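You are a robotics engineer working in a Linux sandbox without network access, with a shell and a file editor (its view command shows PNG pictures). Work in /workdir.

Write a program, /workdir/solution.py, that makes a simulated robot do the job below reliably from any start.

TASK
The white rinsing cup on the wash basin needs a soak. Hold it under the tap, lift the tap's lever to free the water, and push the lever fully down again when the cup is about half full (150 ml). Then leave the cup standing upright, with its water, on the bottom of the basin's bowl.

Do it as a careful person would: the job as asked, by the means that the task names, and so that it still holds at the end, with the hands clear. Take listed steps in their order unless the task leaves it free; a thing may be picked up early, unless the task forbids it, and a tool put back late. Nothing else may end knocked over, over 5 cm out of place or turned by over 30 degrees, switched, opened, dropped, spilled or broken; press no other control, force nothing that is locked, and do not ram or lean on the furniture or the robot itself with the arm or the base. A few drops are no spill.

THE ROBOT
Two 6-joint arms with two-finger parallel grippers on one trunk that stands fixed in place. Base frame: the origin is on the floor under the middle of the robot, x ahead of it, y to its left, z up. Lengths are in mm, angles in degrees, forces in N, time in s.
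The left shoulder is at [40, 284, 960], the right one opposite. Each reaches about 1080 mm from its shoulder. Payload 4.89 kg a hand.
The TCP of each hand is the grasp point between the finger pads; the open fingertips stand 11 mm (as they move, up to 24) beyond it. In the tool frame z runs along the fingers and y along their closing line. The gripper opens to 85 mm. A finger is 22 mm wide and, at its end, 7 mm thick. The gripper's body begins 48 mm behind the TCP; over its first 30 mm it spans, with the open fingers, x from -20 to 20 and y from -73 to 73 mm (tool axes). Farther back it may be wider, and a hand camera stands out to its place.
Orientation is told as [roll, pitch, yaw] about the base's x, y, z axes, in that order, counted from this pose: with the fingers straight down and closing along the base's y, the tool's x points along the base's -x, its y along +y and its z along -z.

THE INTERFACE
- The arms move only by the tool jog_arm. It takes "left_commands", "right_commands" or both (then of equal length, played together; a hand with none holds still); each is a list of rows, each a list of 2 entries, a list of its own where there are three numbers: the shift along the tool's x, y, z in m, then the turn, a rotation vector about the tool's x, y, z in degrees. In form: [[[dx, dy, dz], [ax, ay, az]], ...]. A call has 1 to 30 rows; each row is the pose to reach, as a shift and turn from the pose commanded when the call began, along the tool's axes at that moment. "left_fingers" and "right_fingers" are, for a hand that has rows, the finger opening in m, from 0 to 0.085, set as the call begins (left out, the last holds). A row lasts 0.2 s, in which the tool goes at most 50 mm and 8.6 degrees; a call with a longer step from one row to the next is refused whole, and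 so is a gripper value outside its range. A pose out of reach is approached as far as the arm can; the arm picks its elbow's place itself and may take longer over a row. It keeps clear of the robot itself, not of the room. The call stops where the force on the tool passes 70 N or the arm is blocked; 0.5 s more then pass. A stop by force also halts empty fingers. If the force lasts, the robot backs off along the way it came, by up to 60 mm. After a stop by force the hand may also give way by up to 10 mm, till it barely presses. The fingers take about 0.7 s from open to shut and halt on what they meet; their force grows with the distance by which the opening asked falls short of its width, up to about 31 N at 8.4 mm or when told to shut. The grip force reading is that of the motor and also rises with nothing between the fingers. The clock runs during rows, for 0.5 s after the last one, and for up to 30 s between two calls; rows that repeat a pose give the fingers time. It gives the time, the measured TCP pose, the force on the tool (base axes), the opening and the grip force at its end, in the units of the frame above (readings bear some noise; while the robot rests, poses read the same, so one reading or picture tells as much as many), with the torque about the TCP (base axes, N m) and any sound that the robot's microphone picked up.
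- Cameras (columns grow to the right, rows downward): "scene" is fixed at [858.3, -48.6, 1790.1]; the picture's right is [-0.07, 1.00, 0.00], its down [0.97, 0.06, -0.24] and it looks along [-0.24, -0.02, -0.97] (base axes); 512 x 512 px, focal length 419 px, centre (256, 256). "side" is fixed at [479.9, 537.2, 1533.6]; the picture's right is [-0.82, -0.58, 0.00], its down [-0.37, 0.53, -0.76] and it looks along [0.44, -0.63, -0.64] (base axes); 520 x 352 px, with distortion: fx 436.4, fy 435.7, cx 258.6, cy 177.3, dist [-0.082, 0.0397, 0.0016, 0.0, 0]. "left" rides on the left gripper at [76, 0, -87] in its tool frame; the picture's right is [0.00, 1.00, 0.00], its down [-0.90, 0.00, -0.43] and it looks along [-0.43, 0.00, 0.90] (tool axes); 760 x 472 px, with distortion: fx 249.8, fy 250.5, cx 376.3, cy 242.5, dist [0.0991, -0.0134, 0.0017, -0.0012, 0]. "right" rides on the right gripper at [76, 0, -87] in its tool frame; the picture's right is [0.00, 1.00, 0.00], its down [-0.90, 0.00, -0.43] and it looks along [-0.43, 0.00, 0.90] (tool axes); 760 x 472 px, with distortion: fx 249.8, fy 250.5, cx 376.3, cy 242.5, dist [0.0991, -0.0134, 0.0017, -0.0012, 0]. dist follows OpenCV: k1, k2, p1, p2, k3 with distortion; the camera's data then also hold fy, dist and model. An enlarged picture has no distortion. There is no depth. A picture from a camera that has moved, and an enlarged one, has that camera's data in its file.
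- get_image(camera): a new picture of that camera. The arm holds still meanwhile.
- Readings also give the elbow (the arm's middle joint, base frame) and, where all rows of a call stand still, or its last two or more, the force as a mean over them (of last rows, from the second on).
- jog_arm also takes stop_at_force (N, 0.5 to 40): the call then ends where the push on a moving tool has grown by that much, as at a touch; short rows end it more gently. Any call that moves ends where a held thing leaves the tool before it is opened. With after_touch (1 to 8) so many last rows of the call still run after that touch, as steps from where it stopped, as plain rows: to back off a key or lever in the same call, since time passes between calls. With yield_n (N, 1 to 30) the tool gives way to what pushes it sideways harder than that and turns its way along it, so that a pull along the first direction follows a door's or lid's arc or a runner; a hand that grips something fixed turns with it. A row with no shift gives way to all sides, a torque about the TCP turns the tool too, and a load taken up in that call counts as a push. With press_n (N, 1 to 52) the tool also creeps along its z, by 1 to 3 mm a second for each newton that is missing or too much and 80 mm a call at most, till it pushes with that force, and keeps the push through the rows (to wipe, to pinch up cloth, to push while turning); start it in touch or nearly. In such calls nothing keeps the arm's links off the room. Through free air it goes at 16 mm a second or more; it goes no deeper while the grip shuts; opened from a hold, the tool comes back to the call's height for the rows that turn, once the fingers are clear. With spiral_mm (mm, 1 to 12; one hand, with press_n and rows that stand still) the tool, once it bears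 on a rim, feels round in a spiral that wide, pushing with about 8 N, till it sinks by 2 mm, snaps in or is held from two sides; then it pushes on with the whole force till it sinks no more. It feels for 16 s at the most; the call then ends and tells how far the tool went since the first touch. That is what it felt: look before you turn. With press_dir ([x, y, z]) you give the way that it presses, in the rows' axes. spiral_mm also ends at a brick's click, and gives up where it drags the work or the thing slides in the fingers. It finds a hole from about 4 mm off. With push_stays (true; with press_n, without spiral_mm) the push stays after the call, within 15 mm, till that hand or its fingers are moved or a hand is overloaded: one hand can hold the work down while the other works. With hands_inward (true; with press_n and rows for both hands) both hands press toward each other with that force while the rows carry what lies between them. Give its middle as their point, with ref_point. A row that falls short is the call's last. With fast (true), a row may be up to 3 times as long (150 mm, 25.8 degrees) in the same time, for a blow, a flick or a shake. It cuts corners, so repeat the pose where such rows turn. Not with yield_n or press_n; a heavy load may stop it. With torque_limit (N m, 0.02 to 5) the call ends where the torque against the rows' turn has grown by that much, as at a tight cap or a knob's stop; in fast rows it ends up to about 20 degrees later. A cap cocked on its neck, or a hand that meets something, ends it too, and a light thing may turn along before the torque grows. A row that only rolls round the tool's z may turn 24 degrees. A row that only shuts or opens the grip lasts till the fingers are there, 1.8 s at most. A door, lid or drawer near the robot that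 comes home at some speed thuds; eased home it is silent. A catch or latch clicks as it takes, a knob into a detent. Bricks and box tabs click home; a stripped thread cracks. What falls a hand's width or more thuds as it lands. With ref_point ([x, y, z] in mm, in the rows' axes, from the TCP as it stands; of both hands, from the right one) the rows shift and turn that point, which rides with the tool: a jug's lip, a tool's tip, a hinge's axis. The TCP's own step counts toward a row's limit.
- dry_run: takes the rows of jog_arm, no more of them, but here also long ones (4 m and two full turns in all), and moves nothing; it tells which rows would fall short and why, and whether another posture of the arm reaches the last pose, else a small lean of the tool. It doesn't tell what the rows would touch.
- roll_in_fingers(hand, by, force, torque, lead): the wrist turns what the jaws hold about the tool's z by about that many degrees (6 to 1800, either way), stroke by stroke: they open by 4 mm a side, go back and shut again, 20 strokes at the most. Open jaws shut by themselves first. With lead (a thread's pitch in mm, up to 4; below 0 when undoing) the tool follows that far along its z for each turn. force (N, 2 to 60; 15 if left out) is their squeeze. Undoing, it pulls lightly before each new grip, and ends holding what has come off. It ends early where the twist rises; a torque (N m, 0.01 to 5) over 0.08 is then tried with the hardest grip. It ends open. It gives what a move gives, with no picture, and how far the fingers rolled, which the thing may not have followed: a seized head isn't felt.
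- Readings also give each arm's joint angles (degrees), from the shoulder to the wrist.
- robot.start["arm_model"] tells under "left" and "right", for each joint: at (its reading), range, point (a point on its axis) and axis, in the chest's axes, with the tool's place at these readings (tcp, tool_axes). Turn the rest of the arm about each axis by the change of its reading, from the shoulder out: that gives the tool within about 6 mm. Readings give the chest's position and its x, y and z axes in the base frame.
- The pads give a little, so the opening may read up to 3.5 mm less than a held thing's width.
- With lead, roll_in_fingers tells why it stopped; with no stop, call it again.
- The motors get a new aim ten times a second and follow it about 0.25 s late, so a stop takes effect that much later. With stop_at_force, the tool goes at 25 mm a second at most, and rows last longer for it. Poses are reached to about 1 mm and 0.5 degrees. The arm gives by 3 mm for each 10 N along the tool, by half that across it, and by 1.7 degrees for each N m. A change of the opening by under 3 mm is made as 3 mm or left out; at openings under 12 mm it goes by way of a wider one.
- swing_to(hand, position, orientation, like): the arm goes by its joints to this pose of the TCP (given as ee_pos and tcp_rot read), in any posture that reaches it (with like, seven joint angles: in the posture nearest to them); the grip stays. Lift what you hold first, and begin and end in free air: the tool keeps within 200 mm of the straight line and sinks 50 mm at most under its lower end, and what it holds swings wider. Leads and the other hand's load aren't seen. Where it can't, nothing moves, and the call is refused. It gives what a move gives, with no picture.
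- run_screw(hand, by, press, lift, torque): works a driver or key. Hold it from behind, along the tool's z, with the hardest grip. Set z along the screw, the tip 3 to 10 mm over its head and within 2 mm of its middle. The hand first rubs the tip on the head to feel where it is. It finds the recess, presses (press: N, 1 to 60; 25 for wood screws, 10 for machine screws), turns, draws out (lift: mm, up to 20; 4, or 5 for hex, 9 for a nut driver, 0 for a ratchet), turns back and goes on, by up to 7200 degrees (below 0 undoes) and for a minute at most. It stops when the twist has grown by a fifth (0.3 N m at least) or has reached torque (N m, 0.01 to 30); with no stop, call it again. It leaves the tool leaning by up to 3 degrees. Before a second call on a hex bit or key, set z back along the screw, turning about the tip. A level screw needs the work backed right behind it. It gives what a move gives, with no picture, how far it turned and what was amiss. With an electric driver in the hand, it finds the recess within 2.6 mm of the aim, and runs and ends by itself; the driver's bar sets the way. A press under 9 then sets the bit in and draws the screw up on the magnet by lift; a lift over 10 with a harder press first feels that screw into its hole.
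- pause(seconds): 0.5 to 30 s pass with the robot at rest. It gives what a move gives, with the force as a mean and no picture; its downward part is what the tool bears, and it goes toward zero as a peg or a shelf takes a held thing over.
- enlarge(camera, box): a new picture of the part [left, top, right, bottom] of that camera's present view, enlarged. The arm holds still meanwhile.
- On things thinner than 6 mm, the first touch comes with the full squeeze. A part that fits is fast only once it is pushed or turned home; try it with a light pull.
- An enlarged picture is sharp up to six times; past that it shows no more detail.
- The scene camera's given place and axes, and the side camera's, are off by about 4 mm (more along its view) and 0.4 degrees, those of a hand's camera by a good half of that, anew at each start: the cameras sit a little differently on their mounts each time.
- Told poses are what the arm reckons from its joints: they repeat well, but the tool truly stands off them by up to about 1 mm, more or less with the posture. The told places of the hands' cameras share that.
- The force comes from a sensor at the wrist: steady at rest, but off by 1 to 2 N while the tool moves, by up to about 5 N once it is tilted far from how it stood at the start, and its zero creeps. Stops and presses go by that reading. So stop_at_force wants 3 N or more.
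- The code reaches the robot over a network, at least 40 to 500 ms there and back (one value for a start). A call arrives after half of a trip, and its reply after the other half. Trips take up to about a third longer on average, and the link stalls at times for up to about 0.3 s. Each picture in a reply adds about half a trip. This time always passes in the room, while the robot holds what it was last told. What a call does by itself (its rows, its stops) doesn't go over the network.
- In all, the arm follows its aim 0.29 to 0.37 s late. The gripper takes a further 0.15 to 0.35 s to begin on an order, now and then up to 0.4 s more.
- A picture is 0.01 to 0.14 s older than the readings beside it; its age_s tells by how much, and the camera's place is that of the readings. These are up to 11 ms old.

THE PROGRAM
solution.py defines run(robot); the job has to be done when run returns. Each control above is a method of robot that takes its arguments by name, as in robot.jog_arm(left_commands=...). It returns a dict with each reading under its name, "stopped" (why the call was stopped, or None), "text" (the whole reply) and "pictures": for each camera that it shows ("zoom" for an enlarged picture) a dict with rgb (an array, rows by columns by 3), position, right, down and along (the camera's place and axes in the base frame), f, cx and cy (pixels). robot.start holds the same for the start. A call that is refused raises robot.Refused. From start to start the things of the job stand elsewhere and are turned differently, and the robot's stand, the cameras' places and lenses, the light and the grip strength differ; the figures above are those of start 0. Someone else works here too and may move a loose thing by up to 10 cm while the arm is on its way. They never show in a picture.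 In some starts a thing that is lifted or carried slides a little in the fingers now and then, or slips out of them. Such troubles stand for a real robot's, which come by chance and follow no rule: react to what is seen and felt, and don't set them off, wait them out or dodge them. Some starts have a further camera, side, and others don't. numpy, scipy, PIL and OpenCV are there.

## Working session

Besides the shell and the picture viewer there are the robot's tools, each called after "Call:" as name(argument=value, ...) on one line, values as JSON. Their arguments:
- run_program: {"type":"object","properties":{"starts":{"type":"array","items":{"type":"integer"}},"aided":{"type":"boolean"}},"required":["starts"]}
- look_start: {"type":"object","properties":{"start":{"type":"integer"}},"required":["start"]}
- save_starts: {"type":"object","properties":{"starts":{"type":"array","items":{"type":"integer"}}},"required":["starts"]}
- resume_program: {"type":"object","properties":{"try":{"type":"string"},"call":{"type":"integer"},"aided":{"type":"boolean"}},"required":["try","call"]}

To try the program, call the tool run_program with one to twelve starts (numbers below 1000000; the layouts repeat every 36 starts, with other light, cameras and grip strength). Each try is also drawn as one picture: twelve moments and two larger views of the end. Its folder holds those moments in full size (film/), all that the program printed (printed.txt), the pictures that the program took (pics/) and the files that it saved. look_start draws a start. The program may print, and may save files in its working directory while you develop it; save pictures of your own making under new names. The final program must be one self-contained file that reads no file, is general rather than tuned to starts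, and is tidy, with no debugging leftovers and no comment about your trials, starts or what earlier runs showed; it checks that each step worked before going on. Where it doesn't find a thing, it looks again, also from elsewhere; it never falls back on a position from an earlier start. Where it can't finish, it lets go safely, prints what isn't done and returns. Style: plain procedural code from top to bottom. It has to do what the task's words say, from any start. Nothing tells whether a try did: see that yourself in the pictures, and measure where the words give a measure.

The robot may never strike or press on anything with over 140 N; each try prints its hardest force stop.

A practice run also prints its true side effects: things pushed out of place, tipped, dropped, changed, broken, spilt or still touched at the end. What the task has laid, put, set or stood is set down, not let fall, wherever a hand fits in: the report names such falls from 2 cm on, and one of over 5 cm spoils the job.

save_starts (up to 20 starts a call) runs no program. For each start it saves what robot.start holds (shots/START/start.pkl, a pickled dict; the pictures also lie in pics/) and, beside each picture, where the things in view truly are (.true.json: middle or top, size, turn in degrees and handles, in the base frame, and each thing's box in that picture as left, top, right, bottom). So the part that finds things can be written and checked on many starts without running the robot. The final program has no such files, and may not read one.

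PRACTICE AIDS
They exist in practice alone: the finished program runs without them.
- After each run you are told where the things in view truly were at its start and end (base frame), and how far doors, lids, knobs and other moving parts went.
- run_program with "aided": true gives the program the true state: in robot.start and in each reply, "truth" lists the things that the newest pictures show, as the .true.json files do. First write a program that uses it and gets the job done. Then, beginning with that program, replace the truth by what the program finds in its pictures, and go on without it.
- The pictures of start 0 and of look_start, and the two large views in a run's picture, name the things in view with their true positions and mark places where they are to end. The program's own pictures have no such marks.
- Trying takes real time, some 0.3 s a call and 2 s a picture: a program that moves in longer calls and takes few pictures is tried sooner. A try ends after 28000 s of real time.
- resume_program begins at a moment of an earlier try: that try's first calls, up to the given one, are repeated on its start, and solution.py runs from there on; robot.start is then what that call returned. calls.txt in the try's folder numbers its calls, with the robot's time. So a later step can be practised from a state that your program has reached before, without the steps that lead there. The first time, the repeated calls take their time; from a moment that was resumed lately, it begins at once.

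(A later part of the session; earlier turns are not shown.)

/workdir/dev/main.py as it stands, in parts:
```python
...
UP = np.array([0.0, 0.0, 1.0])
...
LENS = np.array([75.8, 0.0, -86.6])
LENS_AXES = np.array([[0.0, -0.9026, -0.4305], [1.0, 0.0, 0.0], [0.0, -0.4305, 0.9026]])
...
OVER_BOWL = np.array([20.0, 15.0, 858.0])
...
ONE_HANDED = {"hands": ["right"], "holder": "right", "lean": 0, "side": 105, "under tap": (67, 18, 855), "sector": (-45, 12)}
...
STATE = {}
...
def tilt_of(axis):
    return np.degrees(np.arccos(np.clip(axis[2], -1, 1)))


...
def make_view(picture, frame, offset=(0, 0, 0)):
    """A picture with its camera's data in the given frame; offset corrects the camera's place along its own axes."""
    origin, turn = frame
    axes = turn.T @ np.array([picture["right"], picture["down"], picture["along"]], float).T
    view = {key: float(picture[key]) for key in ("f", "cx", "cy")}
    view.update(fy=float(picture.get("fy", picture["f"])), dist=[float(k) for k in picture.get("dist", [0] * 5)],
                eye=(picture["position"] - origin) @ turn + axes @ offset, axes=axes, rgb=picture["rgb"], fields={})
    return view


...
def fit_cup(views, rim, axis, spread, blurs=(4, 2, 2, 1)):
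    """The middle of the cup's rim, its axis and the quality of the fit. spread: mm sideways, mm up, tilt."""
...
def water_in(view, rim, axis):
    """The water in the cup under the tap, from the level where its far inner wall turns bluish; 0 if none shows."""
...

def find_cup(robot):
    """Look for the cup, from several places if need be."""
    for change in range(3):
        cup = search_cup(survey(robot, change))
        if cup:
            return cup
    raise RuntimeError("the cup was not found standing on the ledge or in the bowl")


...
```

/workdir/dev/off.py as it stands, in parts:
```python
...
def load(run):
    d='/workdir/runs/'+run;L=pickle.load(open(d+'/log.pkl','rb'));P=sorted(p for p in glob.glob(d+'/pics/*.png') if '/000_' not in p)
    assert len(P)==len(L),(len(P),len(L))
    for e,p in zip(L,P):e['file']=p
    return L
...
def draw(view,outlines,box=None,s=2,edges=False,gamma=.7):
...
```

Call:
run_program(starts=[158,159,484,161,162,163,164,165,166,167,168,169])

```text
start 158: the program ran to its end; ended at 98 s after 68 calls; force stops 0; side effects: none; picture: runs/031_start158/film.png
truly, at the start (base frame, mm): rinsing cup middle [982.0, 133.0, 867.0], turned -90.0 degrees; wash basin top [805.0, -47.0, 677.0], turned -90.0 degrees; foot spray can cap middle [483.0, -327.0, 745.0], turned -70.0 degrees; hair oil spray spray button middle [437.0, -299.0, 759.0], slid to -0.0 (shut 0.0, open 5.0); face wash bottle pump middle [980.0, -217.0, 1048.0], slid to -0.0 (shut 0.0, open 14.0); body spray can cap middle [410.0, -334.0, 713.0], turned 105.0 degrees; toothbrush middle [545.0, -352.0, 664.0], turned 165.0 degrees; face wash bottle middle [986.0, -214.0, 920.0], turned -58.0 degrees; toothbrush middle [514.0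, -364.0, 664.0], turned -123.0 degrees; toothbrush middle [565.0, -376.0, 664.0], turned 94.0 degrees; face mist bottle spray button middle [545.0, -462.0, 724.0], slid to -0.0 (shut 0.0, open 5.0); talc spray can cap middle [461.0, -409.0, 696.0], turned -90.0 degrees; sheen spray can cap middle [300.0, -329.0, 735.0], turned 155.0 degrees; toothbrush middle [516.0, -396.0, 664.0], turned -50.0 degrees
truly, at the end (base frame, mm): rinsing cup middle [805.0, -47.0, 724.0], turned -127.0 degrees; wash basin top [805.0, -47.0, 677.0], turned -90.0 degrees; basin tap lever middle [984.0, -34.0, 914.0], turned to -0.0 degrees (shut 0.0, open 26.0); basin tap heat collar middle [988.0, -43.0, 889.0], turned to -3.4 degrees (shut -45.0, open 45.0); face wash bottle middle [986.0, -214.0, 920.0], turned -58.0 degrees; face wash bottle pump middle [980.0, -217.0, 1048.0], slid to -0.0 (shut 0.0, open 14.0)
truly, parts that move: hair oil spray spray button slides from 0 (shut) to 5 (open) mm: -0 at the start, -0 to -0 on the way, -0 at the end; face wash bottle pump slides from 0 (shut) to 14 (open) mm: -0 at the start, -0 to -0 on the way, -0 at the end; face mist bottle spray button slides from 0 (shut) to 5 (open) mm: -0 at the start, -0 to -0 on the way, -0 at the end; basin tap lever turns from 0 (shut) to 26 (open) degrees: -0 at the start, -0 to 5.5 on the way, -0 at the end; basin tap heat collar turns from -45 (shut) to 45 (open) degrees: 0 at the start, -3.4 to 0 on the way, -3.4 at the end
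Done: the tap is shut and the cup stands in the bowl with about 144 ml.

start 159: the program ran to its end; ended at 86 s after 75 calls; force stops 0; side effects: none; picture: runs/031_start159/film.png
truly, at the start (base frame, mm): rinsing cup middle [974.0, 192.0, 867.0], turned 115.0 degrees; wash basin top [805.0, 3.0, 677.0], turned -90.0 degrees; hair oil spray spray button middle [437.0, -249.0, 759.0], slid to -0.0 (shut 0.0, open 5.0); foot spray can cap middle [483.0, -277.0, 745.0], turned -70.0 degrees; body spray can cap middle [410.0, -284.0, 713.0], turned 105.0 degrees; sheen spray can cap middle [300.0, -279.0, 735.0], turned 155.0 degrees; face mist bottle spray button middle [545.0, -412.0, 724.0], slid to -0.0 (shut 0.0, open 5.0); talc spray can cap middle [461.0, -359.0, 696.0], turned -90.0 degrees; toothbrush middle [545.0, -302.0, 664.0], turned 165.0 degrees; toothbrush middle [514.0, -314.0, 664.0], turned -123.0 degrees; toothbrush middle [565.0, -326.0, 664.0], turned 94.0 degrees
truly, at the end (base frame, mm): rinsing cup middle [805.0, 5.0, 724.0], turned 86.0 degrees; wash basin top [805.0, 3.0, 677.0], turned -90.0 degrees; basin tap lever middle [984.0, 16.0, 914.0], turned to 0.0 degrees (shut 0.0, open 26.0); basin tap heat collar middle [988.0, 7.0, 889.0], turned to -2.6 degrees (shut -45.0, open 45.0); face wash bottle middle [986.0, -164.0, 920.0], turned -58.0 degrees; face wash bottle pump middle [980.0, -167.0, 1048.0], slid to -0.0 (shut 0.0, open 14.0)
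truly, parts that move: hair oil spray spray button slides from 0 (shut) to 5 (open) mm: -0 at the start, -0 to -0 on the way, -0 at the end; face mist bottle spray button slides from 0 (shut) to 5 (open) mm: -0 at the start, -0 to -0 on the way, -0 at the end; basin tap lever turns from 0 (shut) to 26 (open) degrees: -0 at the start, -0 to 5.3 on the way, 0 at the end; basin tap heat collar turns from -45 (shut) to 45 (open) degrees: 0 at the start, -2.6 to 0 on the way, -2.6 at the end; face wash bottle pump slides from 0 (shut) to 14 (open) mm: -0 at the start, -0 to -0 on the way, -0 at the end
Done: the tap is shut and the cup stands in the bowl with about 151 ml.

start 484: the program ran to its end; ended at 253 s after 134 calls; force stops 0; side effects: spilled 21 ml or g; something was spilt; picture: runs/031_start484/film.png
truly, at the start (base frame, mm): rinsing cup middle [678.0, -706.0, 868.0], turned -82.0 degrees; wash basin top [501.0, -638.0, 677.0], turned -135.0 degrees; hair oil spray spray button middle [63.0, -555.0, 759.0], slid to -0.0 (shut 0.0, open 5.0)
truly, at the end (base frame, mm): rinsing cup middle [500.0, -638.0, 724.0], turned -126.0 degrees; wash basin top [501.0, -638.0, 677.0], turned -135.0 degrees; basin tap heat collar middle [633.0, -764.0, 889.0], turned to 6.0 degrees (shut -45.0, open 45.0); basin tap lever middle [638.0, -756.0, 914.0], turned to 2.2 degrees (shut 0.0, open 26.0); face wash bottle middle [510.0, -883.0, 920.0], turned -103.0 degrees; face wash bottle pump middle [504.0, -881.0, 1048.0], slid to -0.0 (shut 0.0, open 14.0); basin stop valve middle [681.0, -726.0, 520.0], turned to 90.0 degrees (shut 0.0, open 90.0)
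truly, parts that move: hair oil spray spray button slides from 0 (shut) to 5 (open) mm: -0 at the start, -0 to -0 on the way, -0 at the end; basin tap lever turns from 0 (shut) to 26 (open) degrees: -0 at the start, -0 to 6.2 on the way, 2.2 at the end; basin tap heat collar turns from -45 (shut) to 45 (open) degrees: -0 at the start, -0.7 to 6 on the way, 6 at the end; face wash bottle pump slides from 0 (shut) to 14 (open) mm: -0 at the start, -0 to -0 on the way, -0 at the end; basin stop valve turns from 0 (shut) to 90 (open) degrees: 90 at the start, 90 to 90 on the way, 90 at the end
Not done: the tap does not shut.

start 161: the program ran to its end; ended at 80 s after 72 calls; force stops 0; side effects: none; picture: runs/031_start161/film.png
truly, at the start (base frame, mm): rinsing cup middle [1000.0, 132.0, 868.0], turned -10.0 degrees; wash basin top [805.0, 3.0, 677.0], turned -90.0 degrees; hair oil spray spray button middle [438.0, -249.0, 759.0], slid to -0.0 (shut 0.0, open 5.0); foot spray can cap middle [483.0, -277.0, 745.0], turned -70.0 degrees; face wash bottle pump middle [980.0, -167.0, 1048.0], slid to -0.0 (shut 0.0, open 14.0)
truly, at the end (base frame, mm): rinsing cup middle [804.0, 4.0, 724.0], turned -40.0 degrees; wash basin top [805.0, 3.0, 677.0], turned -90.0 degrees; basin tap lever middle [984.0, 16.0, 914.0], turned to 0.0 degrees (shut 0.0, open 26.0); basin tap heat collar middle [988.0, 7.0, 889.0], turned to -3.5 degrees (shut -45.0, open 45.0); face wash bottle middle [986.0, -164.0, 920.0], turned -58.0 degrees; face wash bottle pump middle [980.0, -167.0, 1048.0], slid to -0.0 (shut 0.0, open 14.0)
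truly, parts that move: hair oil spray spray button slides from 0 (shut) to 5 (open) mm: -0 at the start, -0 to -0 on the way, -0 at the end; face wash bottle pump slides from 0 (shut) to 14 (open) mm: -0 at the start, -0 to -0 on the way, -0 at the end; basin tap lever turns from 0 (shut) to 26 (open) degrees: -0 at the start, -0 to 5.5 on the way, 0 at the end; basin tap heat collar turns from -45 (shut) to 45 (open) degrees: 0 at the start, -3.5 to 0 on the way, -3.5 at the end; basin stop valve turns from 0 (shut) to 90 (open) degrees: 90 at the start, 90 to 90 on the way, 90 at the end
Done: the tap is shut and the cup stands in the bowl with about 159 ml.

start 162: the program ran to its end; ended at 98 s after 69 calls; force stops 0; side effects: none; picture: runs/031_start162/film.png
truly, at the start (base frame, mm): rinsing cup middle [984.0, 86.0, 868.0], turned -33.0 degrees; wash basin top [805.0, -47.0, 677.0], turned -90.0 degrees; hair oil spray spray button middle [437.0, -299.0, 759.0], slid to -0.0 (shut 0.0, open 5.0); foot spray can cap middle [483.0, -327.0, 745.0], turned -70.0 degrees
truly, at the end (base frame, mm): rinsing cup middle [805.0, -48.0, 724.0], turned -64.0 degrees; wash basin top [805.0, -47.0, 677.0], turned -90.0 degrees; basin tap lever middle [984.0, -34.0, 914.0], turned to -0.0 degrees (shut 0.0, open 26.0); basin tap heat collar middle [988.0, -43.0, 889.0], turned to -3.0 degrees (shut -45.0, open 45.0); face wash bottle middle [986.0, -214.0, 920.0], turned -58.0 degrees; face wash bottle pump middle [980.0, -217.0, 1048.0], slid to -0.0 (shut 0.0, open 14.0)
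truly, parts that move: hair oil spray spray button slides from 0 (shut) to 5 (open) mm: -0 at the start, -0 to -0 on the way, -0 at the end; basin tap lever turns from 0 (shut) to 26 (open) degrees: -0 at the start, -0 to 4.7 on the way, -0 at the end; basin tap heat collar turns from -45 (shut) to 45 (open) degrees: 0 at the start, -3 to 0 on the way, -3 at the end; face wash bottle pump slides from 0 (shut) to 14 (open) mm: -0 at the start, -0 to -0 on the way, -0 at the end; basin stop valve turns from 0 (shut) to 90 (open) degrees: 90 at the start, 90 to 90 on the way, 90 at the end
Done: the tap is shut and the cup stands in the bowl with about 153 ml.

start 163: the program ran to its end; ended at 107 s after 63 calls; force stops 0; side effects: none; picture: runs/031_start163/film.png
truly, at the start (base frame, mm): rinsing cup middle [981.0, 195.0, 867.0], turned -133.0 degrees; wash basin top [805.0, 3.0, 677.0], turned -90.0 degrees; hair oil spray spray button middle [438.0, -249.0, 759.0], slid to -0.0 (shut 0.0, open 5.0); foot spray can cap middle [483.0, -277.0, 745.0], turned -70.0 degrees; body spray can cap middle [410.0, -284.0, 713.0], turned 105.0 degrees; sheen spray can cap middle [301.0, -279.0, 735.0], turned 155.0 degrees; talc spray can cap middle [461.0, -359.0, 696.0], turned -90.0 degrees; face mist bottle spray button middle [545.0, -412.0, 724.0], slid to -0.0 (shut 0.0, open 5.0); toothbrush middle [545.0, -301.0, 664.0], turned 165.0 degrees; toothbrush middle [514.0, -314.0, 664.0], turned -123.0 degrees; toothbrush middle [566.0, -326.0, 664.0], turned 94.0 degrees
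truly, at the end (base frame, mm): rinsing cup middle [805.0, 3.0, 724.0], turned -163.0 degrees; wash basin top [805.0, 3.0, 677.0], turned -90.0 degrees; basin tap lever middle [984.0, 16.0, 914.0], turned to -0.0 degrees (shut 0.0, open 26.0); basin tap heat collar middle [988.0, 7.0, 889.0], turned to -2.6 degrees (shut -45.0, open 45.0); face wash bottle middle [986.0, -164.0, 920.0], turned -58.0 degrees; face wash bottle pump middle [980.0, -167.0, 1048.0], slid to -0.0 (shut 0.0, open 14.0)
truly, parts that move: hair oil spray spray button slides from 0 (shut) to 5 (open) mm: -0 at the start, -0 to -0 on the way, -0 at the end; face mist bottle spray button slides from 0 (shut) to 5 (open) mm: -0 at the start, -0 to -0 on the way, -0 at the end; basin tap lever turns from 0 (shut) to 26 (open) degrees: -0 at the start, -0 to 4.9 on the way, -0 at the end; basin tap heat collar turns from -45 (shut) to 45 (open) degrees: 0 at the start, -2.6 to 0 on the way, -2.6 at the end; face wash bottle pump slides from 0 (shut) to 14 (open) mm: -0 at the start, -0 to -0 on the way, -0 at the end; basin stop valve turns from 0 (shut) to 90 (open) degrees: 90 at the start, 90 to 90 on the way, 90 at the end
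Done: the tap is shut and the cup stands in the bowl with about 142 ml.

start 164: the program ran to its end; ended at 79 s after 72 calls; force stops 0; side effects: none; picture: runs/031_start164/film.png
truly, at the start (base frame, mm): rinsing cup middle [1000.0, 133.0, 868.0], turned 84.0 degrees; wash basin top [805.0, -47.0, 677.0], turned -90.0 degrees; hair oil spray spray button middle [438.0, -299.0, 759.0], slid to -0.0 (shut 0.0, open 5.0); foot spray can cap middle [483.0, -327.0, 745.0], turned -70.0 degrees
truly, at the end (base frame, mm): rinsing cup middle [805.0, -47.0, 724.0], turned 56.0 degrees; wash basin top [805.0, -47.0, 677.0], turned -90.0 degrees; basin tap lever middle [984.0, -34.0, 914.0], turned to -0.0 degrees (shut 0.0, open 26.0); basin tap heat collar middle [988.0, -43.0, 889.0], turned to -3.8 degrees (shut -45.0, open 45.0); face wash bottle middle [986.0, -214.0, 920.0], turned -58.0 degrees; face wash bottle pump middle [980.0, -217.0, 1048.0], slid to -0.0 (shut 0.0, open 14.0)
truly, parts that move: hair oil spray spray button slides from 0 (shut) to 5 (open) mm: -0 at the start, -0 to -0 on the way, -0 at the end; basin tap lever turns from 0 (shut) to 26 (open) degrees: -0 at the start, -0 to 5.2 on the way, -0 at the end; basin tap heat collar turns from -45 (shut) to 45 (open) degrees: 0 at the start, -3.8 to 0 on the way, -3.8 at the end; face wash bottle pump slides from 0 (shut) to 14 (open) mm: -0 at the start, -0 to -0 on the way, -0 at the end
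Done: the tap is shut and the cup stands in the bowl with about 149 ml.

start 165: the program ran to its end; ended at 88 s after 69 calls; force stops 0; side effects: none; picture: runs/031_start165/film.png
truly, at the start (base frame, mm): rinsing cup middle [995.0, 116.0, 868.0], turned 22.0 degrees; wash basin top [805.0, -47.0, 677.0], turned -90.0 degrees; hair oil spray spray button middle [437.0, -299.0, 759.0], slid to -0.0 (shut 0.0, open 5.0); foot spray can cap middle [483.0, -327.0, 745.0], turned -70.0 degrees; body spray can cap middle [410.0, -334.0, 713.0], turned 105.0 degrees
truly, at the end (base frame, mm): rinsing cup middle [805.0, -48.0, 724.0], turned -9.0 degrees; wash basin top [805.0, -47.0, 677.0], turned -90.0 degrees; basin tap lever middle [984.0, -34.0, 914.0], turned to -0.0 degrees (shut 0.0, open 26.0); basin tap heat collar middle [988.0, -43.0, 889.0], turned to -2.2 degrees (shut -45.0, open 45.0); face wash bottle middle [986.0, -214.0, 920.0], turned -58.0 degrees; face wash bottle pump middle [980.0, -217.0, 1048.0], slid to -0.0 (shut 0.0, open 14.0)
truly, parts that move: hair oil spray spray button slides from 0 (shut) to 5 (open) mm: -0 at the start, -0 to -0 on the way, -0 at the end; basin tap lever turns from 0 (shut) to 26 (open) degrees: -0 at the start, -0 to 5.5 on the way, -0 at the end; basin tap heat collar turns from -45 (shut) to 45 (open) degrees: 0 at the start, -2.2 to 0 on the way, -2.2 at the end; face wash bottle pump slides from 0 (shut) to 14 (open) mm: -0 at the start, -0 to -0 on the way, -0 at the end
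Done: the tap is shut and the cup stands in the bowl with about 146 ml.

start 166: the program ran to its end; ended at 89 s after 69 calls; force stops 0; side effects: none; picture: runs/031_start166/film.png
truly, at the start (base frame, mm): rinsing cup middle [997.0, 74.0, 868.0], turned -56.0 degrees; wash basin top [805.0, -47.0, 677.0], turned -90.0 degrees; hair oil spray spray button middle [438.0, -299.0, 759.0], slid to -0.0 (shut 0.0, open 5.0); foot spray can cap middle [483.0, -327.0, 745.0], turned -70.0 degrees
truly, at the end (base frame, mm): rinsing cup middle [806.0, -47.0, 724.0], turned -87.0 degrees; wash basin top [805.0, -47.0, 677.0], turned -90.0 degrees; basin tap lever middle [984.0, -34.0, 914.0], turned to 0.0 degrees (shut 0.0, open 26.0); basin tap heat collar middle [988.0, -43.0, 889.0], turned to -3.0 degrees (shut -45.0, open 45.0); face wash bottle middle [986.0, -214.0, 920.0], turned -58.0 degrees; face wash bottle pump middle [980.0, -217.0, 1048.0], slid to -0.0 (shut 0.0, open 14.0)
truly, parts that move: hair oil spray spray button slides from 0 (shut) to 5 (open) mm: -0 at the start, -0 to -0 on the way, -0 at the end; basin tap lever turns from 0 (shut) to 26 (open) degrees: -0 at the start, -0 to 5.3 on the way, 0 at the end; basin tap heat collar turns from -45 (shut) to 45 (open) degrees: 0 at the start, -3 to 0 on the way, -3 at the end; face wash bottle pump slides from 0 (shut) to 14 (open) mm: -0 at the start, -0 to -0 on the way, -0 at the end
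Done: the tap is shut and the cup stands in the bowl with about 142 ml.

start 167: the program ran to its end; ended at 87 s after 72 calls; force stops 0; side effects: none; picture: runs/031_start167/film.png
truly, at the start (base frame, mm): rinsing cup middle [990.0, 36.0, 868.0], turned -110.0 degrees; wash basin top [805.0, -47.0, 677.0], turned -90.0 degrees; hair oil spray spray button middle [437.0, -299.0, 759.0], slid to -0.0 (shut 0.0, open 5.0); foot spray can cap middle [483.0, -327.0, 745.0], turned -70.0 degrees
truly, at the end (base frame, mm): rinsing cup middle [805.0, -48.0, 724.0], turned -141.0 degrees; wash basin top [805.0, -47.0, 677.0], turned -90.0 degrees; basin tap lever middle [984.0, -34.0, 914.0], turned to -0.0 degrees (shut 0.0, open 26.0); basin tap heat collar middle [988.0, -43.0, 889.0], turned to -2.9 degrees (shut -45.0, open 45.0); face wash bottle middle [986.0, -214.0, 920.0], turned -58.0 degrees; face wash bottle pump middle [980.0, -217.0, 1048.0], slid to -0.0 (shut 0.0, open 14.0)
truly, parts that move: hair oil spray spray button slides from 0 (shut) to 5 (open) mm: -0 at the start, -0 to -0 on the way, -0 at the end; basin tap lever turns from 0 (shut) to 26 (open) degrees: -0 at the start, -0 to 5.1 on the way, -0 at the end; basin tap heat collar turns from -45 (shut) to 45 (open) degrees: 0 at the start, -2.9 to 0 on the way, -2.9 at the end; face wash bottle pump slides from 0 (shut) to 14 (open) mm: -0 at the start, -0 to -0 on the way, -0 at the end
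Done: the tap is shut and the cup stands in the bowl with about 153 ml.

start 168: the program ran to its end; ended at 78 s after 72 calls; force stops 0; side effects: none; picture: runs/031_start168/film.png
truly, at the start (base frame, mm): rinsing cup middle [982.0, 62.0, 868.0], turned 10.0 degrees; wash basin top [805.0, -47.0, 677.0], turned -90.0 degrees; hair oil spray spray button middle [437.0, -299.0, 759.0], slid to -0.0 (shut 0.0, open 5.0); foot spray can cap middle [483.0, -327.0, 745.0], turned -70.0 degrees; body spray can cap middle [410.0, -334.0, 713.0], turned 105.0 degrees; sheen spray can cap middle [300.0, -329.0, 735.0], turned 155.0 degrees
truly, at the end (base frame, mm): rinsing cup middle [805.0, -47.0, 724.0], turned -21.0 degrees; wash basin top [805.0, -47.0, 677.0], turned -90.0 degrees; basin tap lever middle [984.0, -34.0, 914.0], turned to -0.0 degrees (shut 0.0, open 26.0); basin tap heat collar middle [988.0, -43.0, 889.0], turned to -2.9 degrees (shut -45.0, open 45.0); face wash bottle middle [986.0, -214.0, 920.0], turned -58.0 degrees; face wash bottle pump middle [980.0, -217.0, 1048.0], slid to -0.0 (shut 0.0, open 14.0)
truly, parts that move: hair oil spray spray button slides from 0 (shut) to 5 (open) mm: -0 at the start, -0 to -0 on the way, -0 at the end; basin tap lever turns from 0 (shut) to 26 (open) degrees: -0 at the start, -0 to 5.6 on the way, -0 at the end; basin tap heat collar turns from -45 (shut) to 45 (open) degrees: 0 at the start, -2.9 to 0 on the way, -2.9 at the end; face wash bottle pump slides from 0 (shut) to 14 (open) mm: -0 at the start, -0 to -0 on the way, -0 at the end
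Done: the tap is shut and the cup stands in the bowl with about 151 ml.

start 169: the program ran to its end; ended at 94 s after 66 calls; force stops 0; side effects: none; picture: runs/031_start169/film.png
truly, at the start (base frame, mm): rinsing cup middle [980.0, 156.0, 867.0], turned -90.0 degrees; wash basin top [805.0, -47.0, 677.0], turned -90.0 degrees; hair oil spray spray button middle [438.0, -299.0, 759.0], slid to -0.0 (shut 0.0, open 5.0); foot spray can cap middle [483.0, -327.0, 745.0], turned -70.0 degrees; body spray can cap middle [410.0, -334.0, 713.0], turned 105.0 degrees; sheen spray can cap middle [301.0, -329.0, 735.0], turned 155.0 degrees
truly, at the end (base frame, mm): rinsing cup middle [805.0, -48.0, 724.0], turned -119.0 degrees; wash basin top [805.0, -47.0, 677.0], turned -90.0 degrees; basin tap lever middle [984.0, -34.0, 914.0], turned to -0.0 degrees (shut 0.0, open 26.0); basin tap heat collar middle [988.0, -43.0, 889.0], turned to -2.8 degrees (shut -45.0, open 45.0); face wash bottle middle [986.0, -214.0, 920.0], turned -58.0 degrees; face wash bottle pump middle [980.0, -217.0, 1048.0], slid to -0.0 (shut 0.0, open 14.0)
truly, parts that move: hair oil spray spray button slides from 0 (shut) to 5 (open) mm: -0 at the start, -0 to -0 on the way, -0 at the end; basin tap lever turns from 0 (shut) to 26 (open) degrees: -0 at the start, -0 to 5.1 on the way, -0 at the end; basin tap heat collar turns from -45 (shut) to 45 (open) degrees: 0 at the start, -2.8 to 0 on the way, -2.8 at the end; face wash bottle pump slides from 0 (shut) to 14 (open) mm: -0 at the start, -0 to -0 on the way, -0 at the end; basin stop valve turns from 0 (shut) to 90 (open) degrees: 90 at the start, 90 to 90 on the way, 90 at the end
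Done: the tap is shut and the cup stands in the bowl with about 146 ml.
```

```bash
cd /workdir/dev; cat main.py wrap.py > ../solution.py; awk '{print}' ../runs/031_start484/calls.txt | head -70 | tr '\n' ';'
```

```text
1 5.7 s jog_arm;2 5.8 s get_image;3 9.0 s jog_arm;4 9.1 s get_image;5 13.0 s jog_arm;6 13.1 s get_image;7 16.3 s jog_arm;8 16.4 s get_image;9 19.4 s jog_arm;10 19.5 s get_image;11 22.2 s jog_arm;12 22.3 s get_image;13 24.9 s jog_arm;14 26.8 s jog_arm;15 28.1 s jog_arm;16 28.2 s get_image;17 31.0 s jog_arm;18 33.5 s jog_arm;19 33.6 s get_image;20 35.7 s jog_arm;21 35.8 s get_image;22 37.9 s jog_arm;23 38.0 s get_image;24 40.5 s jog_arm;25 40.6 s get_image;26 42.0 s jog_arm;27 42.1 s get_image;28 43.4 s jog_arm;29 45.5 s jog_arm;30 46.6 s pause;31 47.8 s jog_arm;32 49.9 s jog_arm;33 51.6 s jog_arm;34 51.7 s get_image;35 53.1 s jog_arm;36 53.2 s get_image;37 56.0 s jog_arm;38 56.1 s get_image;39 58.5 s jog_arm;40 60.2 s jog_arm;41 61.9 s jog_arm;42 62.0 s get_image;43 64.2 s jog_arm;44 64.3 s get_image;45 64.6 s get_image;46 69.5 s jog_arm;47 71.6 s jog_arm;48 72.7 s jog_arm;49 77.2 s jog_arm;50 77.3 s get_image;51 78.7 s jog_arm;52 78.8 s get_image;53 80.2 s pause;54 83.5 s jog_arm;55 88.0 s jog_arm;56 89.5 s jog_arm;57 92.3 s jog_arm;58 93.4 s pause;59 94.9 s jog_arm;60 99.4 s jog_arm;61 101.1 s jog_arm;62 101.2 s get_image;63 106.0 s jog_arm;64 108.1 s jog_arm;65 109.2 s jog_arm;66 113.7 s jog_arm;67 116.0 s jog_arm;68 120.5 s jog_arm;69 122.0 s jog_arm;70 124.8 s jog_arm;
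```

Call:
run_program(starts=[484], aided=true)

```text
start 484: the program ran to its end; ended at 98 s after 61 calls; force stops 0; side effects: none; picture: runs/032_start484/film.png
truly, at the start (base frame, mm): rinsing cup middle [678.0, -706.0, 868.0], turned -82.0 degrees; wash basin top [501.0, -638.0, 677.0], turned -135.0 degrees; hair oil spray spray button middle [63.0, -555.0, 759.0], slid to -0.0 (shut 0.0, open 5.0)
truly, at the end (base frame, mm): rinsing cup middle [500.0, -636.0, 724.0], turned -124.0 degrees; wash basin top [501.0, -638.0, 677.0], turned -135.0 degrees; basin tap lever middle [638.0, -755.0, 914.0], turned to -0.0 degrees (shut 0.0, open 26.0); basin tap heat collar middle [633.0, -764.0, 889.0], turned to 1.9 degrees (shut -45.0, open 45.0); face wash bottle middle [510.0, -883.0, 920.0], turned -103.0 degrees; face wash bottle pump middle [504.0, -881.0, 1048.0], slid to -0.0 (shut 0.0, open 14.0)
truly, parts that move: hair oil spray spray button slides from 0 (shut) to 5 (open) mm: -0 at the start, -0 to -0 on the way, -0 at the end; basin tap lever turns from 0 (shut) to 26 (open) degrees: -0 at the start, -0 to 5.9 on the way, -0 at the end; basin tap heat collar turns from -45 (shut) to 45 (open) degrees: -0 at the start, -0 to 2 on the way, 1.9 at the end; face wash bottle pump slides from 0 (shut) to 14 (open) mm: -0 at the start, -0 to -0 on the way, -0 at the end; basin stop valve turns from 0 (shut) to 90 (open) degrees: 90 at the start, 90 to 90 on the way, 90 at the end
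Done: the tap is shut and the cup stands in the bowl with about 160 ml.
```

View /workdir/runs/031_start484/film.png

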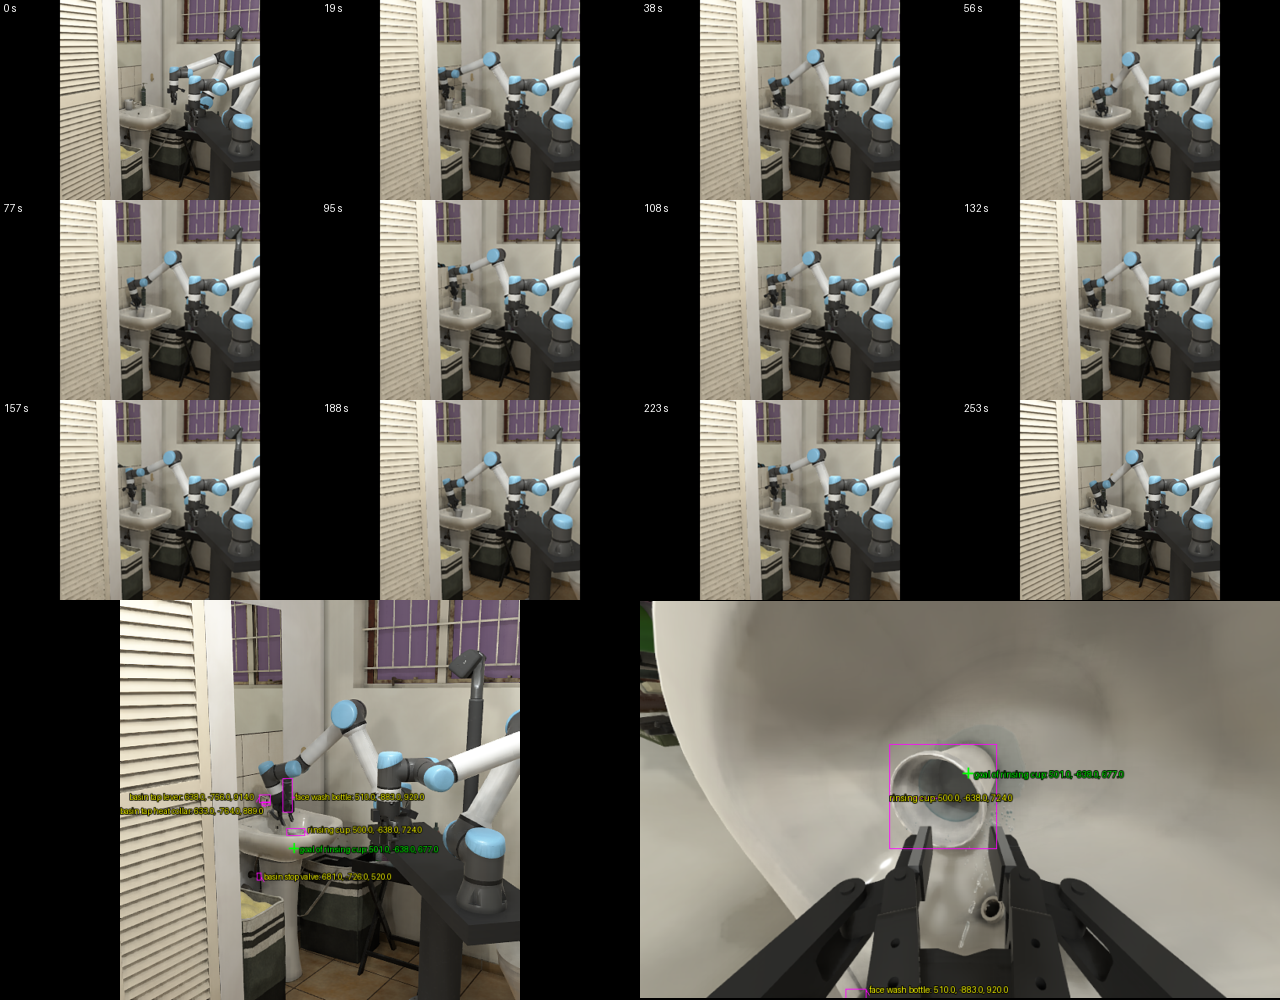

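```bash
cd /workdir; cp dev/main.py solution.py; sed -n 70,140p runs/031_start484/calls.txt | tr '\n' ';'; echo; ls runs/031_start484/pics/*.png | xargs -n1 basename | tr '\n' ' '; cat runs/031_start484/pics/050_right.json 2>/dev/null | head -c 700; echo; grep -n "^#\|^==" runs/032_start484/debug.txt | sed -n 12,45p | cut -c1-190
```

```text
70 124.8 s jog_arm;71 125.9 s pause;72 127.4 s jog_arm;73 131.9 s jog_arm;74 133.9 s jog_arm;75 134.0 s get_image;76 138.7 s jog_arm;77 140.8 s jog_arm;78 141.9 s jog_arm;79 146.4 s jog_arm;80 148.3 s jog_arm;81 152.9 s jog_arm;82 154.4 s jog_arm;83 157.1 s jog_arm;84 158.2 s pause;85 159.7 s jog_arm;86 164.2 s jog_arm;87 165.9 s jog_arm;88 166.0 s get_image;89 169.9 s pause;90 170.0 s get_image;91 171.9 s jog_arm;92 176.4 s jog_arm;93 177.9 s jog_arm;94 180.6 s jog_arm;95 181.7 s pause;96 183.2 s jog_arm;97 187.7 s jog_arm;98 189.4 s jog_arm;99 189.5 s get_image;100 193.4 s pause;101 193.5 s get_image;102 195.4 s jog_arm;103 199.9 s jog_arm;104 201.4 s jog_arm;105 204.0 s jog_arm;106 205.1 s pause;107 206.6 s jog_arm;108 211.1 s jog_arm;109 212.8 s jog_arm;110 213.0 s get_image;111 216.8 s pause;112 216.9 s get_image;113 218.8 s jog_arm;114 223.4 s jog_arm;115 224.9 s jog_arm;116 227.5 s jog_arm;117 228.6 s pause;118 230.2 s jog_arm;119 234.7 s jog_arm;120 236.4 s jog_arm;121 236.5 s get_image;122 238.6 s jog_arm;123 238.7 s get_image;124 241.4 s jog_arm;125 241.5 s get_image;126 242.8 s jog_arm;127 242.9 s get_image;128 244.2 s jog_arm;129 246.2 s jog_arm;130 247.3 s pause;131 248.5 s jog_arm;132 250.7 s jog_arm;133 252.3 s jog_arm;134 252.5 s get_image;
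000_left.png 000_right.png 000_scene.png 000_side.png 003_right.png 005_right.png 008_right.png 010_right.png 013_right.png 015_right.png 020_right.png 024_right.png 026_right.png 029_right.png 031_right.png 033_right.png 042_right.png 044_right.png 047_right.png 052_right.png 054_right.png 055_right.png 062_right.png 064_right.png 078_right.png 095_right.png 112_right.png 114_right.png 125_right.png 127_right.png 138_right.png 140_right.png 151_right.png 153_right.png 155_right.png 157_right.png 165_right.png 
25:#14 t26.4 jog R [159.4, 157.1, 912.9] F[-0.6, -0.5, -0.8] w7.6 cup ([168.3, 117.4, 869.0], 1) lever 0.0 collar -0.0 
26:#15 t27.7 jog R [152.7, 156.8, 927.6] F[-0.2, -0.6, -0.8] w7.6 cup ([161.2, 117.4, 884.0], 1) lever 0.0 collar -0.0 
29:#17 t30.5 jog R [46.6, 139.1, 924.8] F[-0.5, -0.6, -0.1] w7.6 cup ([37.5, 99.7, 880.0], 1) lever 0.0 collar -0.0 
30:#18 t33.0 jog R [35.2, 51.5, 855.0] F[-0.2, 0.3, -0.7] w7.6 cup ([19.1, 13.4, 810.0], 1) lever 0.0 collar -0.0 
31:== hold_under_tap
34:#20 t35.2 jog R [82.0, 55.6, 852.0] F[-0.8, -0.5, -0.6] w7.6 cup ([66.5, 18.4, 807.0], 1) lever 0.0 collar -0.0 
37:== fill_cup
41:== pour
42:#23 t40.3 jog R [94.9, 87.5, 862.0] F[0.5, 0.2, 0.1] w7.6 cup ([56.6, 100.4, 817.0], 2) lever 0.0 collar -0.0 
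43:#24 t42.4 jog R [97.4, 80.5, 876.6] F[0.8, 1.6, -2.6] w7.6 cup ([58.7, 92.6, 832.0], 1) lever 5.9 collar 1.2 
44:#25 t43.5 jog R [95.2, 86.9, 861.9] F[-0.4, -0.2, -0.4] w7.6 cup ([57.3, 99.7, 817.0], 1) lever 5.9 collar 1.2 
45:#26 t48.1 jog R [81.0, 56.1, 853.3] F[-0.1, -0.1, -0.5] w7.6 cup ([65.1, 18.4, 809.0], 1) lever 5.9 collar 1.2 
49:#28 t49.6 pau L [-783.1, 553.4, 955.9] F[0.4, 0.8, -0.5] w85.2 R [81.0, 56.0, 853.8] F[-0.3, 0.2, -1.0] w7.6 cup ([65.1, 18.4, 809.0], 1) lever 5.9 collar 1.2 
53:#30 t51.1 pau L [-783.1, 553.4, 955.9] F[0.3, 0.4, -0.6] w85.2 R [81.0, 56.0, 853.8] F[-0.2, 0.0, -1.0] w7.6 cup ([65.1, 18.4, 809.0], 1) lever 5.9 collar 1.2 
57:#32 t52.5 pau L [-783.1, 553.4, 955.9] F[0.1, 0.8, -0.5] w85.2 R [81.0, 56.0, 853.7] F[-0.3, 0.1, -1.3] w7.6 cup ([65.1, 18.4, 809.0], 1) lever 5.9 collar 1.2 
61:#34 t54.0 pau L [-783.1, 553.4, 955.9] F[0.1, 0.5, -0.3] w85.2 R [81.0, 56.0, 853.6] F[0.1, 0.0, -1.6] w7.6 cup ([65.1, 18.4, 809.0], 1) lever 5.9 collar 1.2 
65:#36 t55.4 pau L [-783.1, 553.4, 955.9] F[0.1, 0.3, -0.1] w85.2 R [81.0, 56.0, 853.6] F[-0.2, 0.1, -1.8] w7.6 cup ([65.1, 18.4, 809.0], 1) lever 5.9 collar 1.2 
66:== shut_tap
67:#37 t58.3 jog R [66.0, 114.6, 853.9] F[-0.8, -0.9, -2.3] w7.6 cup ([48.8, 75.7, 810.0], 0) lever 5.9 collar 1.2 
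68:#38 t62.8 jog R [98.0, 72.2, 954.6] F[-0.2, 0.0, -2.5] w7.2 cup ([64.3, 82.7, 903.0], 9) lever 5.9 collar 1.2 
69:#39 t64.3 jog R [137.5, 62.3, 943.8] F[0.5, 0.2, -1.6] w7.2 cup ([104.7, 73.5, 893.0], 8) lever 5.9 collar 1.2 
70:#40 t67.3 jog R [135.2, 71.0, 928.0] F[-0.1, 1.5, 1.1] w6.8 cup ([101.8, 82.0, 877.0], 9) lever -0.0 collar 2.0 STOP stopped in row 12 (right hand): the force on the tool changed by as mu
71:#41 t68.4 pau L [-783.1, 553.4, 955.9] F[0.3, 0.3, -0.3] w85.2 R [135.1, 71.0, 928.3] F[0.6, 1.8, 0.7] w7.2 cup ([101.8, 82.0, 877.0], 8) lever -0.0 collar 2.0 
72:#42 t69.9 jog R [98.6, 71.1, 953.5] F[0.0, 0.1, -2.5] w7.2 cup ([64.3, 82.7, 903.0], 7) lever -0.0 collar 1.9 
73:#43 t74.4 jog R [64.8, 113.3, 854.1] F[-1.1, -0.6, -1.9] w6.8 cup ([47.4, 75.7, 808.0], 1) lever -0.0 collar 1.9 
74:#44 t76.1 jog R [80.3, 55.3, 853.0] F[-0.4, 0.2, -2.3] w6.8 cup ([64.3, 17.7, 806.0], 2) lever -0.0 collar 1.9 
78:#46 t80.1 pau L [-783.1, 553.4, 955.9] F[0.1, 0.0, -0.3] w85.2 R [80.2, 55.2, 853.2] F[-0.5, 0.4, -2.4] w6.8 cup ([65.1, 18.4, 806.0], 2) lever -0.0 collar 1.9 
82:== stand_cup
83:#48 t82.3 jog R [33.5, 53.5, 857.6] F[-0.1, -1.1, -2.3] w6.8 cup ([17.0, 15.6, 809.0], 3) lever -0.0 collar 1.9 
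87:#50 t85.0 jog R [18.0, 36.4, 799.0] F[0.0, -0.2, -1.9] w6.8 cup ([-3.5, -0.7, 751.0], 1) lever -0.0 collar 1.9 
90:#52 t86.4 jog R [18.2, 36.3, 792.3] F[-0.9, -0.2, -2.2] w6.8 cup ([-3.5, -0.7, 745.0], 1) lever -0.0 collar 1.9 
93:#54 t87.8 jog R [18.5, 36.0, 784.2] F[-0.7, -0.6, -1.9] w6.8 cup ([-3.5, -0.7, 736.0], 1) lever -0.0 collar 1.9 
94:#55 t89.8 jog R [18.2, 37.0, 772.9] F[-0.6, -0.5, -2.1] w6.8 cup ([-3.5, -0.7, 725.0], 1) lever -0.0 collar 1.9 STOP stopped in row 7 (right hand): the force on the tool changed by as muc
95:#56 t90.9 pau L [-783.1, 553.4, 955.9] F[-0.1, 0.4, -0.9] w85.2 R [18.2, 37.0, 772.9] F[-0.4, -0.3, -1.6] w6.8 cup ([-3.5, -0.7, 725.0], 1) lever -0.0 collar 1.9 
```

```bash
cd /workdir/dev; cat > c47.py <<'E'
import json
from off import *
d='/workdir/runs/031_start484/pics/'
L=load('032_start484'); fr=[e for e in L if e['step']=='find_cup'][0]['frame']; off=L[0]['off']
STATE.update(ONE_HANDED); STATE.update(origin=fr[0],turn=fr[1])
print(json.load(open(d+'055_right.json')))
ims=[]
for n in ['024','026','029','031','054','055','062','064','078','095','112','114','125','127','138','140']:
    j=json.load(open(d+n+'_right.json')); j['position']=np.array(j['position'])
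    v=make_view(dict(j,rgb=np.array(Image.open(d+n+'_right.png').convert('RGB'))),fr,off)
    rim,ax,q=fit_cup([v],np.array([67,18,855.]) if n not in('024','031') else OVER_BOWL,UP,(6,8,.15))
    w=water_in(v,rim,ax)
    R=v['axes']@LENS_AXES.T; p=v['eye']-v['axes']@off-R@LENS
    print(n,'tool',p,'rim',rim,'tilt %.1f q %.2f'%(tilt_of(ax),q),'hold',(rim-p)@R,ax@R,'dot %.1f'%((rim-p)@ax),'water %.0f'%w)
    im=draw(v,[],box=(200,130,520,400),s=1.1,gamma=.8); cv2.putText(im,'%s %.0f'%(n,w),(5,20),0,.7,(255,0,0),2); ims.append(im)
Image.fromarray(np.vstack([np.hstack(ims[i:i+4]) for i in range(0,16,4)])).save('../v/f484.png')
E
python3 c47.py
```

```text
{'position': [585.5, -577.0, 934.1], 'right': [0.8862, 0.3785, -0.2671], 'down': [0.4609, -0.7786, 0.4259], 'along': [-0.0469, -0.5006, -0.8644], 'f': 249.8, 'cx': 376.3, 'cy': 242.5, 'fy': 250.5, 'dist': [0.0991, -0.0134, 0.0017, -0.0012, 0], 'model': 'radial', 'age_s': 0.03}
024 tool [ 34.96  50.16 853.91] rim [ 19.18  10.96 848.54] tilt 5.8 q 0.48 hold [ -0.05 -39.32  16.39] [ 0.01 -0.36 -0.93] dot -1.1 water 0
026 tool [ 82.49  57.55 856.67] rim [ 67.15  18.37 855.29] tilt 0.4 q 0.52 hold [ -0.53 -38.81  16.29] [ 0.   -0.35 -0.94] dot -1.5 water 0
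029 tool [ 35.02  54.78 860.26] rim [ 63.53   8.92 864.96] tilt 27.5 q 0.06 hold [-43.63 -31.47   6.73] [ 0.42 -0.13 -0.9 ] dot -20.2 water 0
031 tool [ 21.04  37.91 801.91] rim [ -4.55  17.1  832.78] tilt 35.9 q 0.21 hold [ 11.53 -40.46 -16.45] [ 0.48 -0.03 -0.88] dot 21.0 water 0
054 tool [ 80.96  53.57 851.36] rim [ 67.02  17.38 854.81] tilt 0.1 q 0.59 hold [ -0.76 -38.29   7.04] [-0.01 -0.27 -0.96] dot 3.4 water 0
055 tool [ 80.87  53.63 851.36] rim [ 66.87  17.4  854.7 ] tilt 0.1 q 0.58 hold [ -0.73 -38.3    7.17] [-0.01 -0.27 -0.96] dot 3.3 water 0
062 tool [ 80.82  54.18 851.65] rim [ 65.57  14.98 843.8 ] tilt 7.1 q 0.55 hold [ -0.74 -38.56  18.55] [-0.   -0.38 -0.93] dot -2.6 water 0
064 tool [ 81.87  57.27 857.05] rim [ 66.37  17.44 854.42] tilt 0.4 q 0.56 hold [ -0.41 -38.6   18.54] [ 0.   -0.38 -0.93] dot -2.5 water 48
078 tool [ 82.6   57.1  856.87] rim [ 66.2   15.66 848.88] tilt 3.5 q 0.53 hold [ -0.48 -38.24  24.25] [ 0.01 -0.43 -0.9 ] dot -5.2 water 109
095 tool [ 84.31  59.42 859.43] rim [ 68.05  18.09 853.99] tilt 0.5 q 0.54 hold [ -0.71 -37.68  24.13] [-0.   -0.43 -0.9 ] dot -5.5 water 118
112 tool [ 83.86  59.76 859.8 ] rim [ 67.25  17.58 852.56] tilt 0.3 q 0.55 hold [ -0.66 -37.73  26.13] [ 0.   -0.44 -0.9 ] dot -7.0 water 138
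114 tool [ 83.88  59.79 859.78] rim [ 67.11  17.52 852.45] tilt 0.5 q 0.55 hold [ -0.56 -37.84  26.26] [ 0.   -0.44 -0.9 ] dot -6.9 water 151
125 tool [ 83.87  60.13 861.59] rim [ 67.4   17.23 854.37] tilt 0.5 q 0.53 hold [ -0.61 -38.08  26.72] [ 0.   -0.44 -0.9 ] dot -7.1 water 159
127 tool [ 83.87  60.16 861.57] rim [ 67.38  17.46 854.5 ] tilt 0.5 q 0.54 hold [ -0.52 -37.99  26.49] [ 0.   -0.44 -0.9 ] dot -6.9 water 172
138 tool [ 84.67  59.48 861.45] rim [ 68.38  17.07 854.79] tilt 0.6 q 0.55 hold [ -0.73 -37.73  26.15] [ 0.   -0.44 -0.9 ] dot -7.1 water 179
140 tool [ 84.6   59.59 861.42] rim [ 69.13  17.76 855.12] tilt 1.1 q 0.56 hold [ -1.28 -37.15  25.43] [-0.01 -0.43 -0.9 ] dot -7.1 water 193
```

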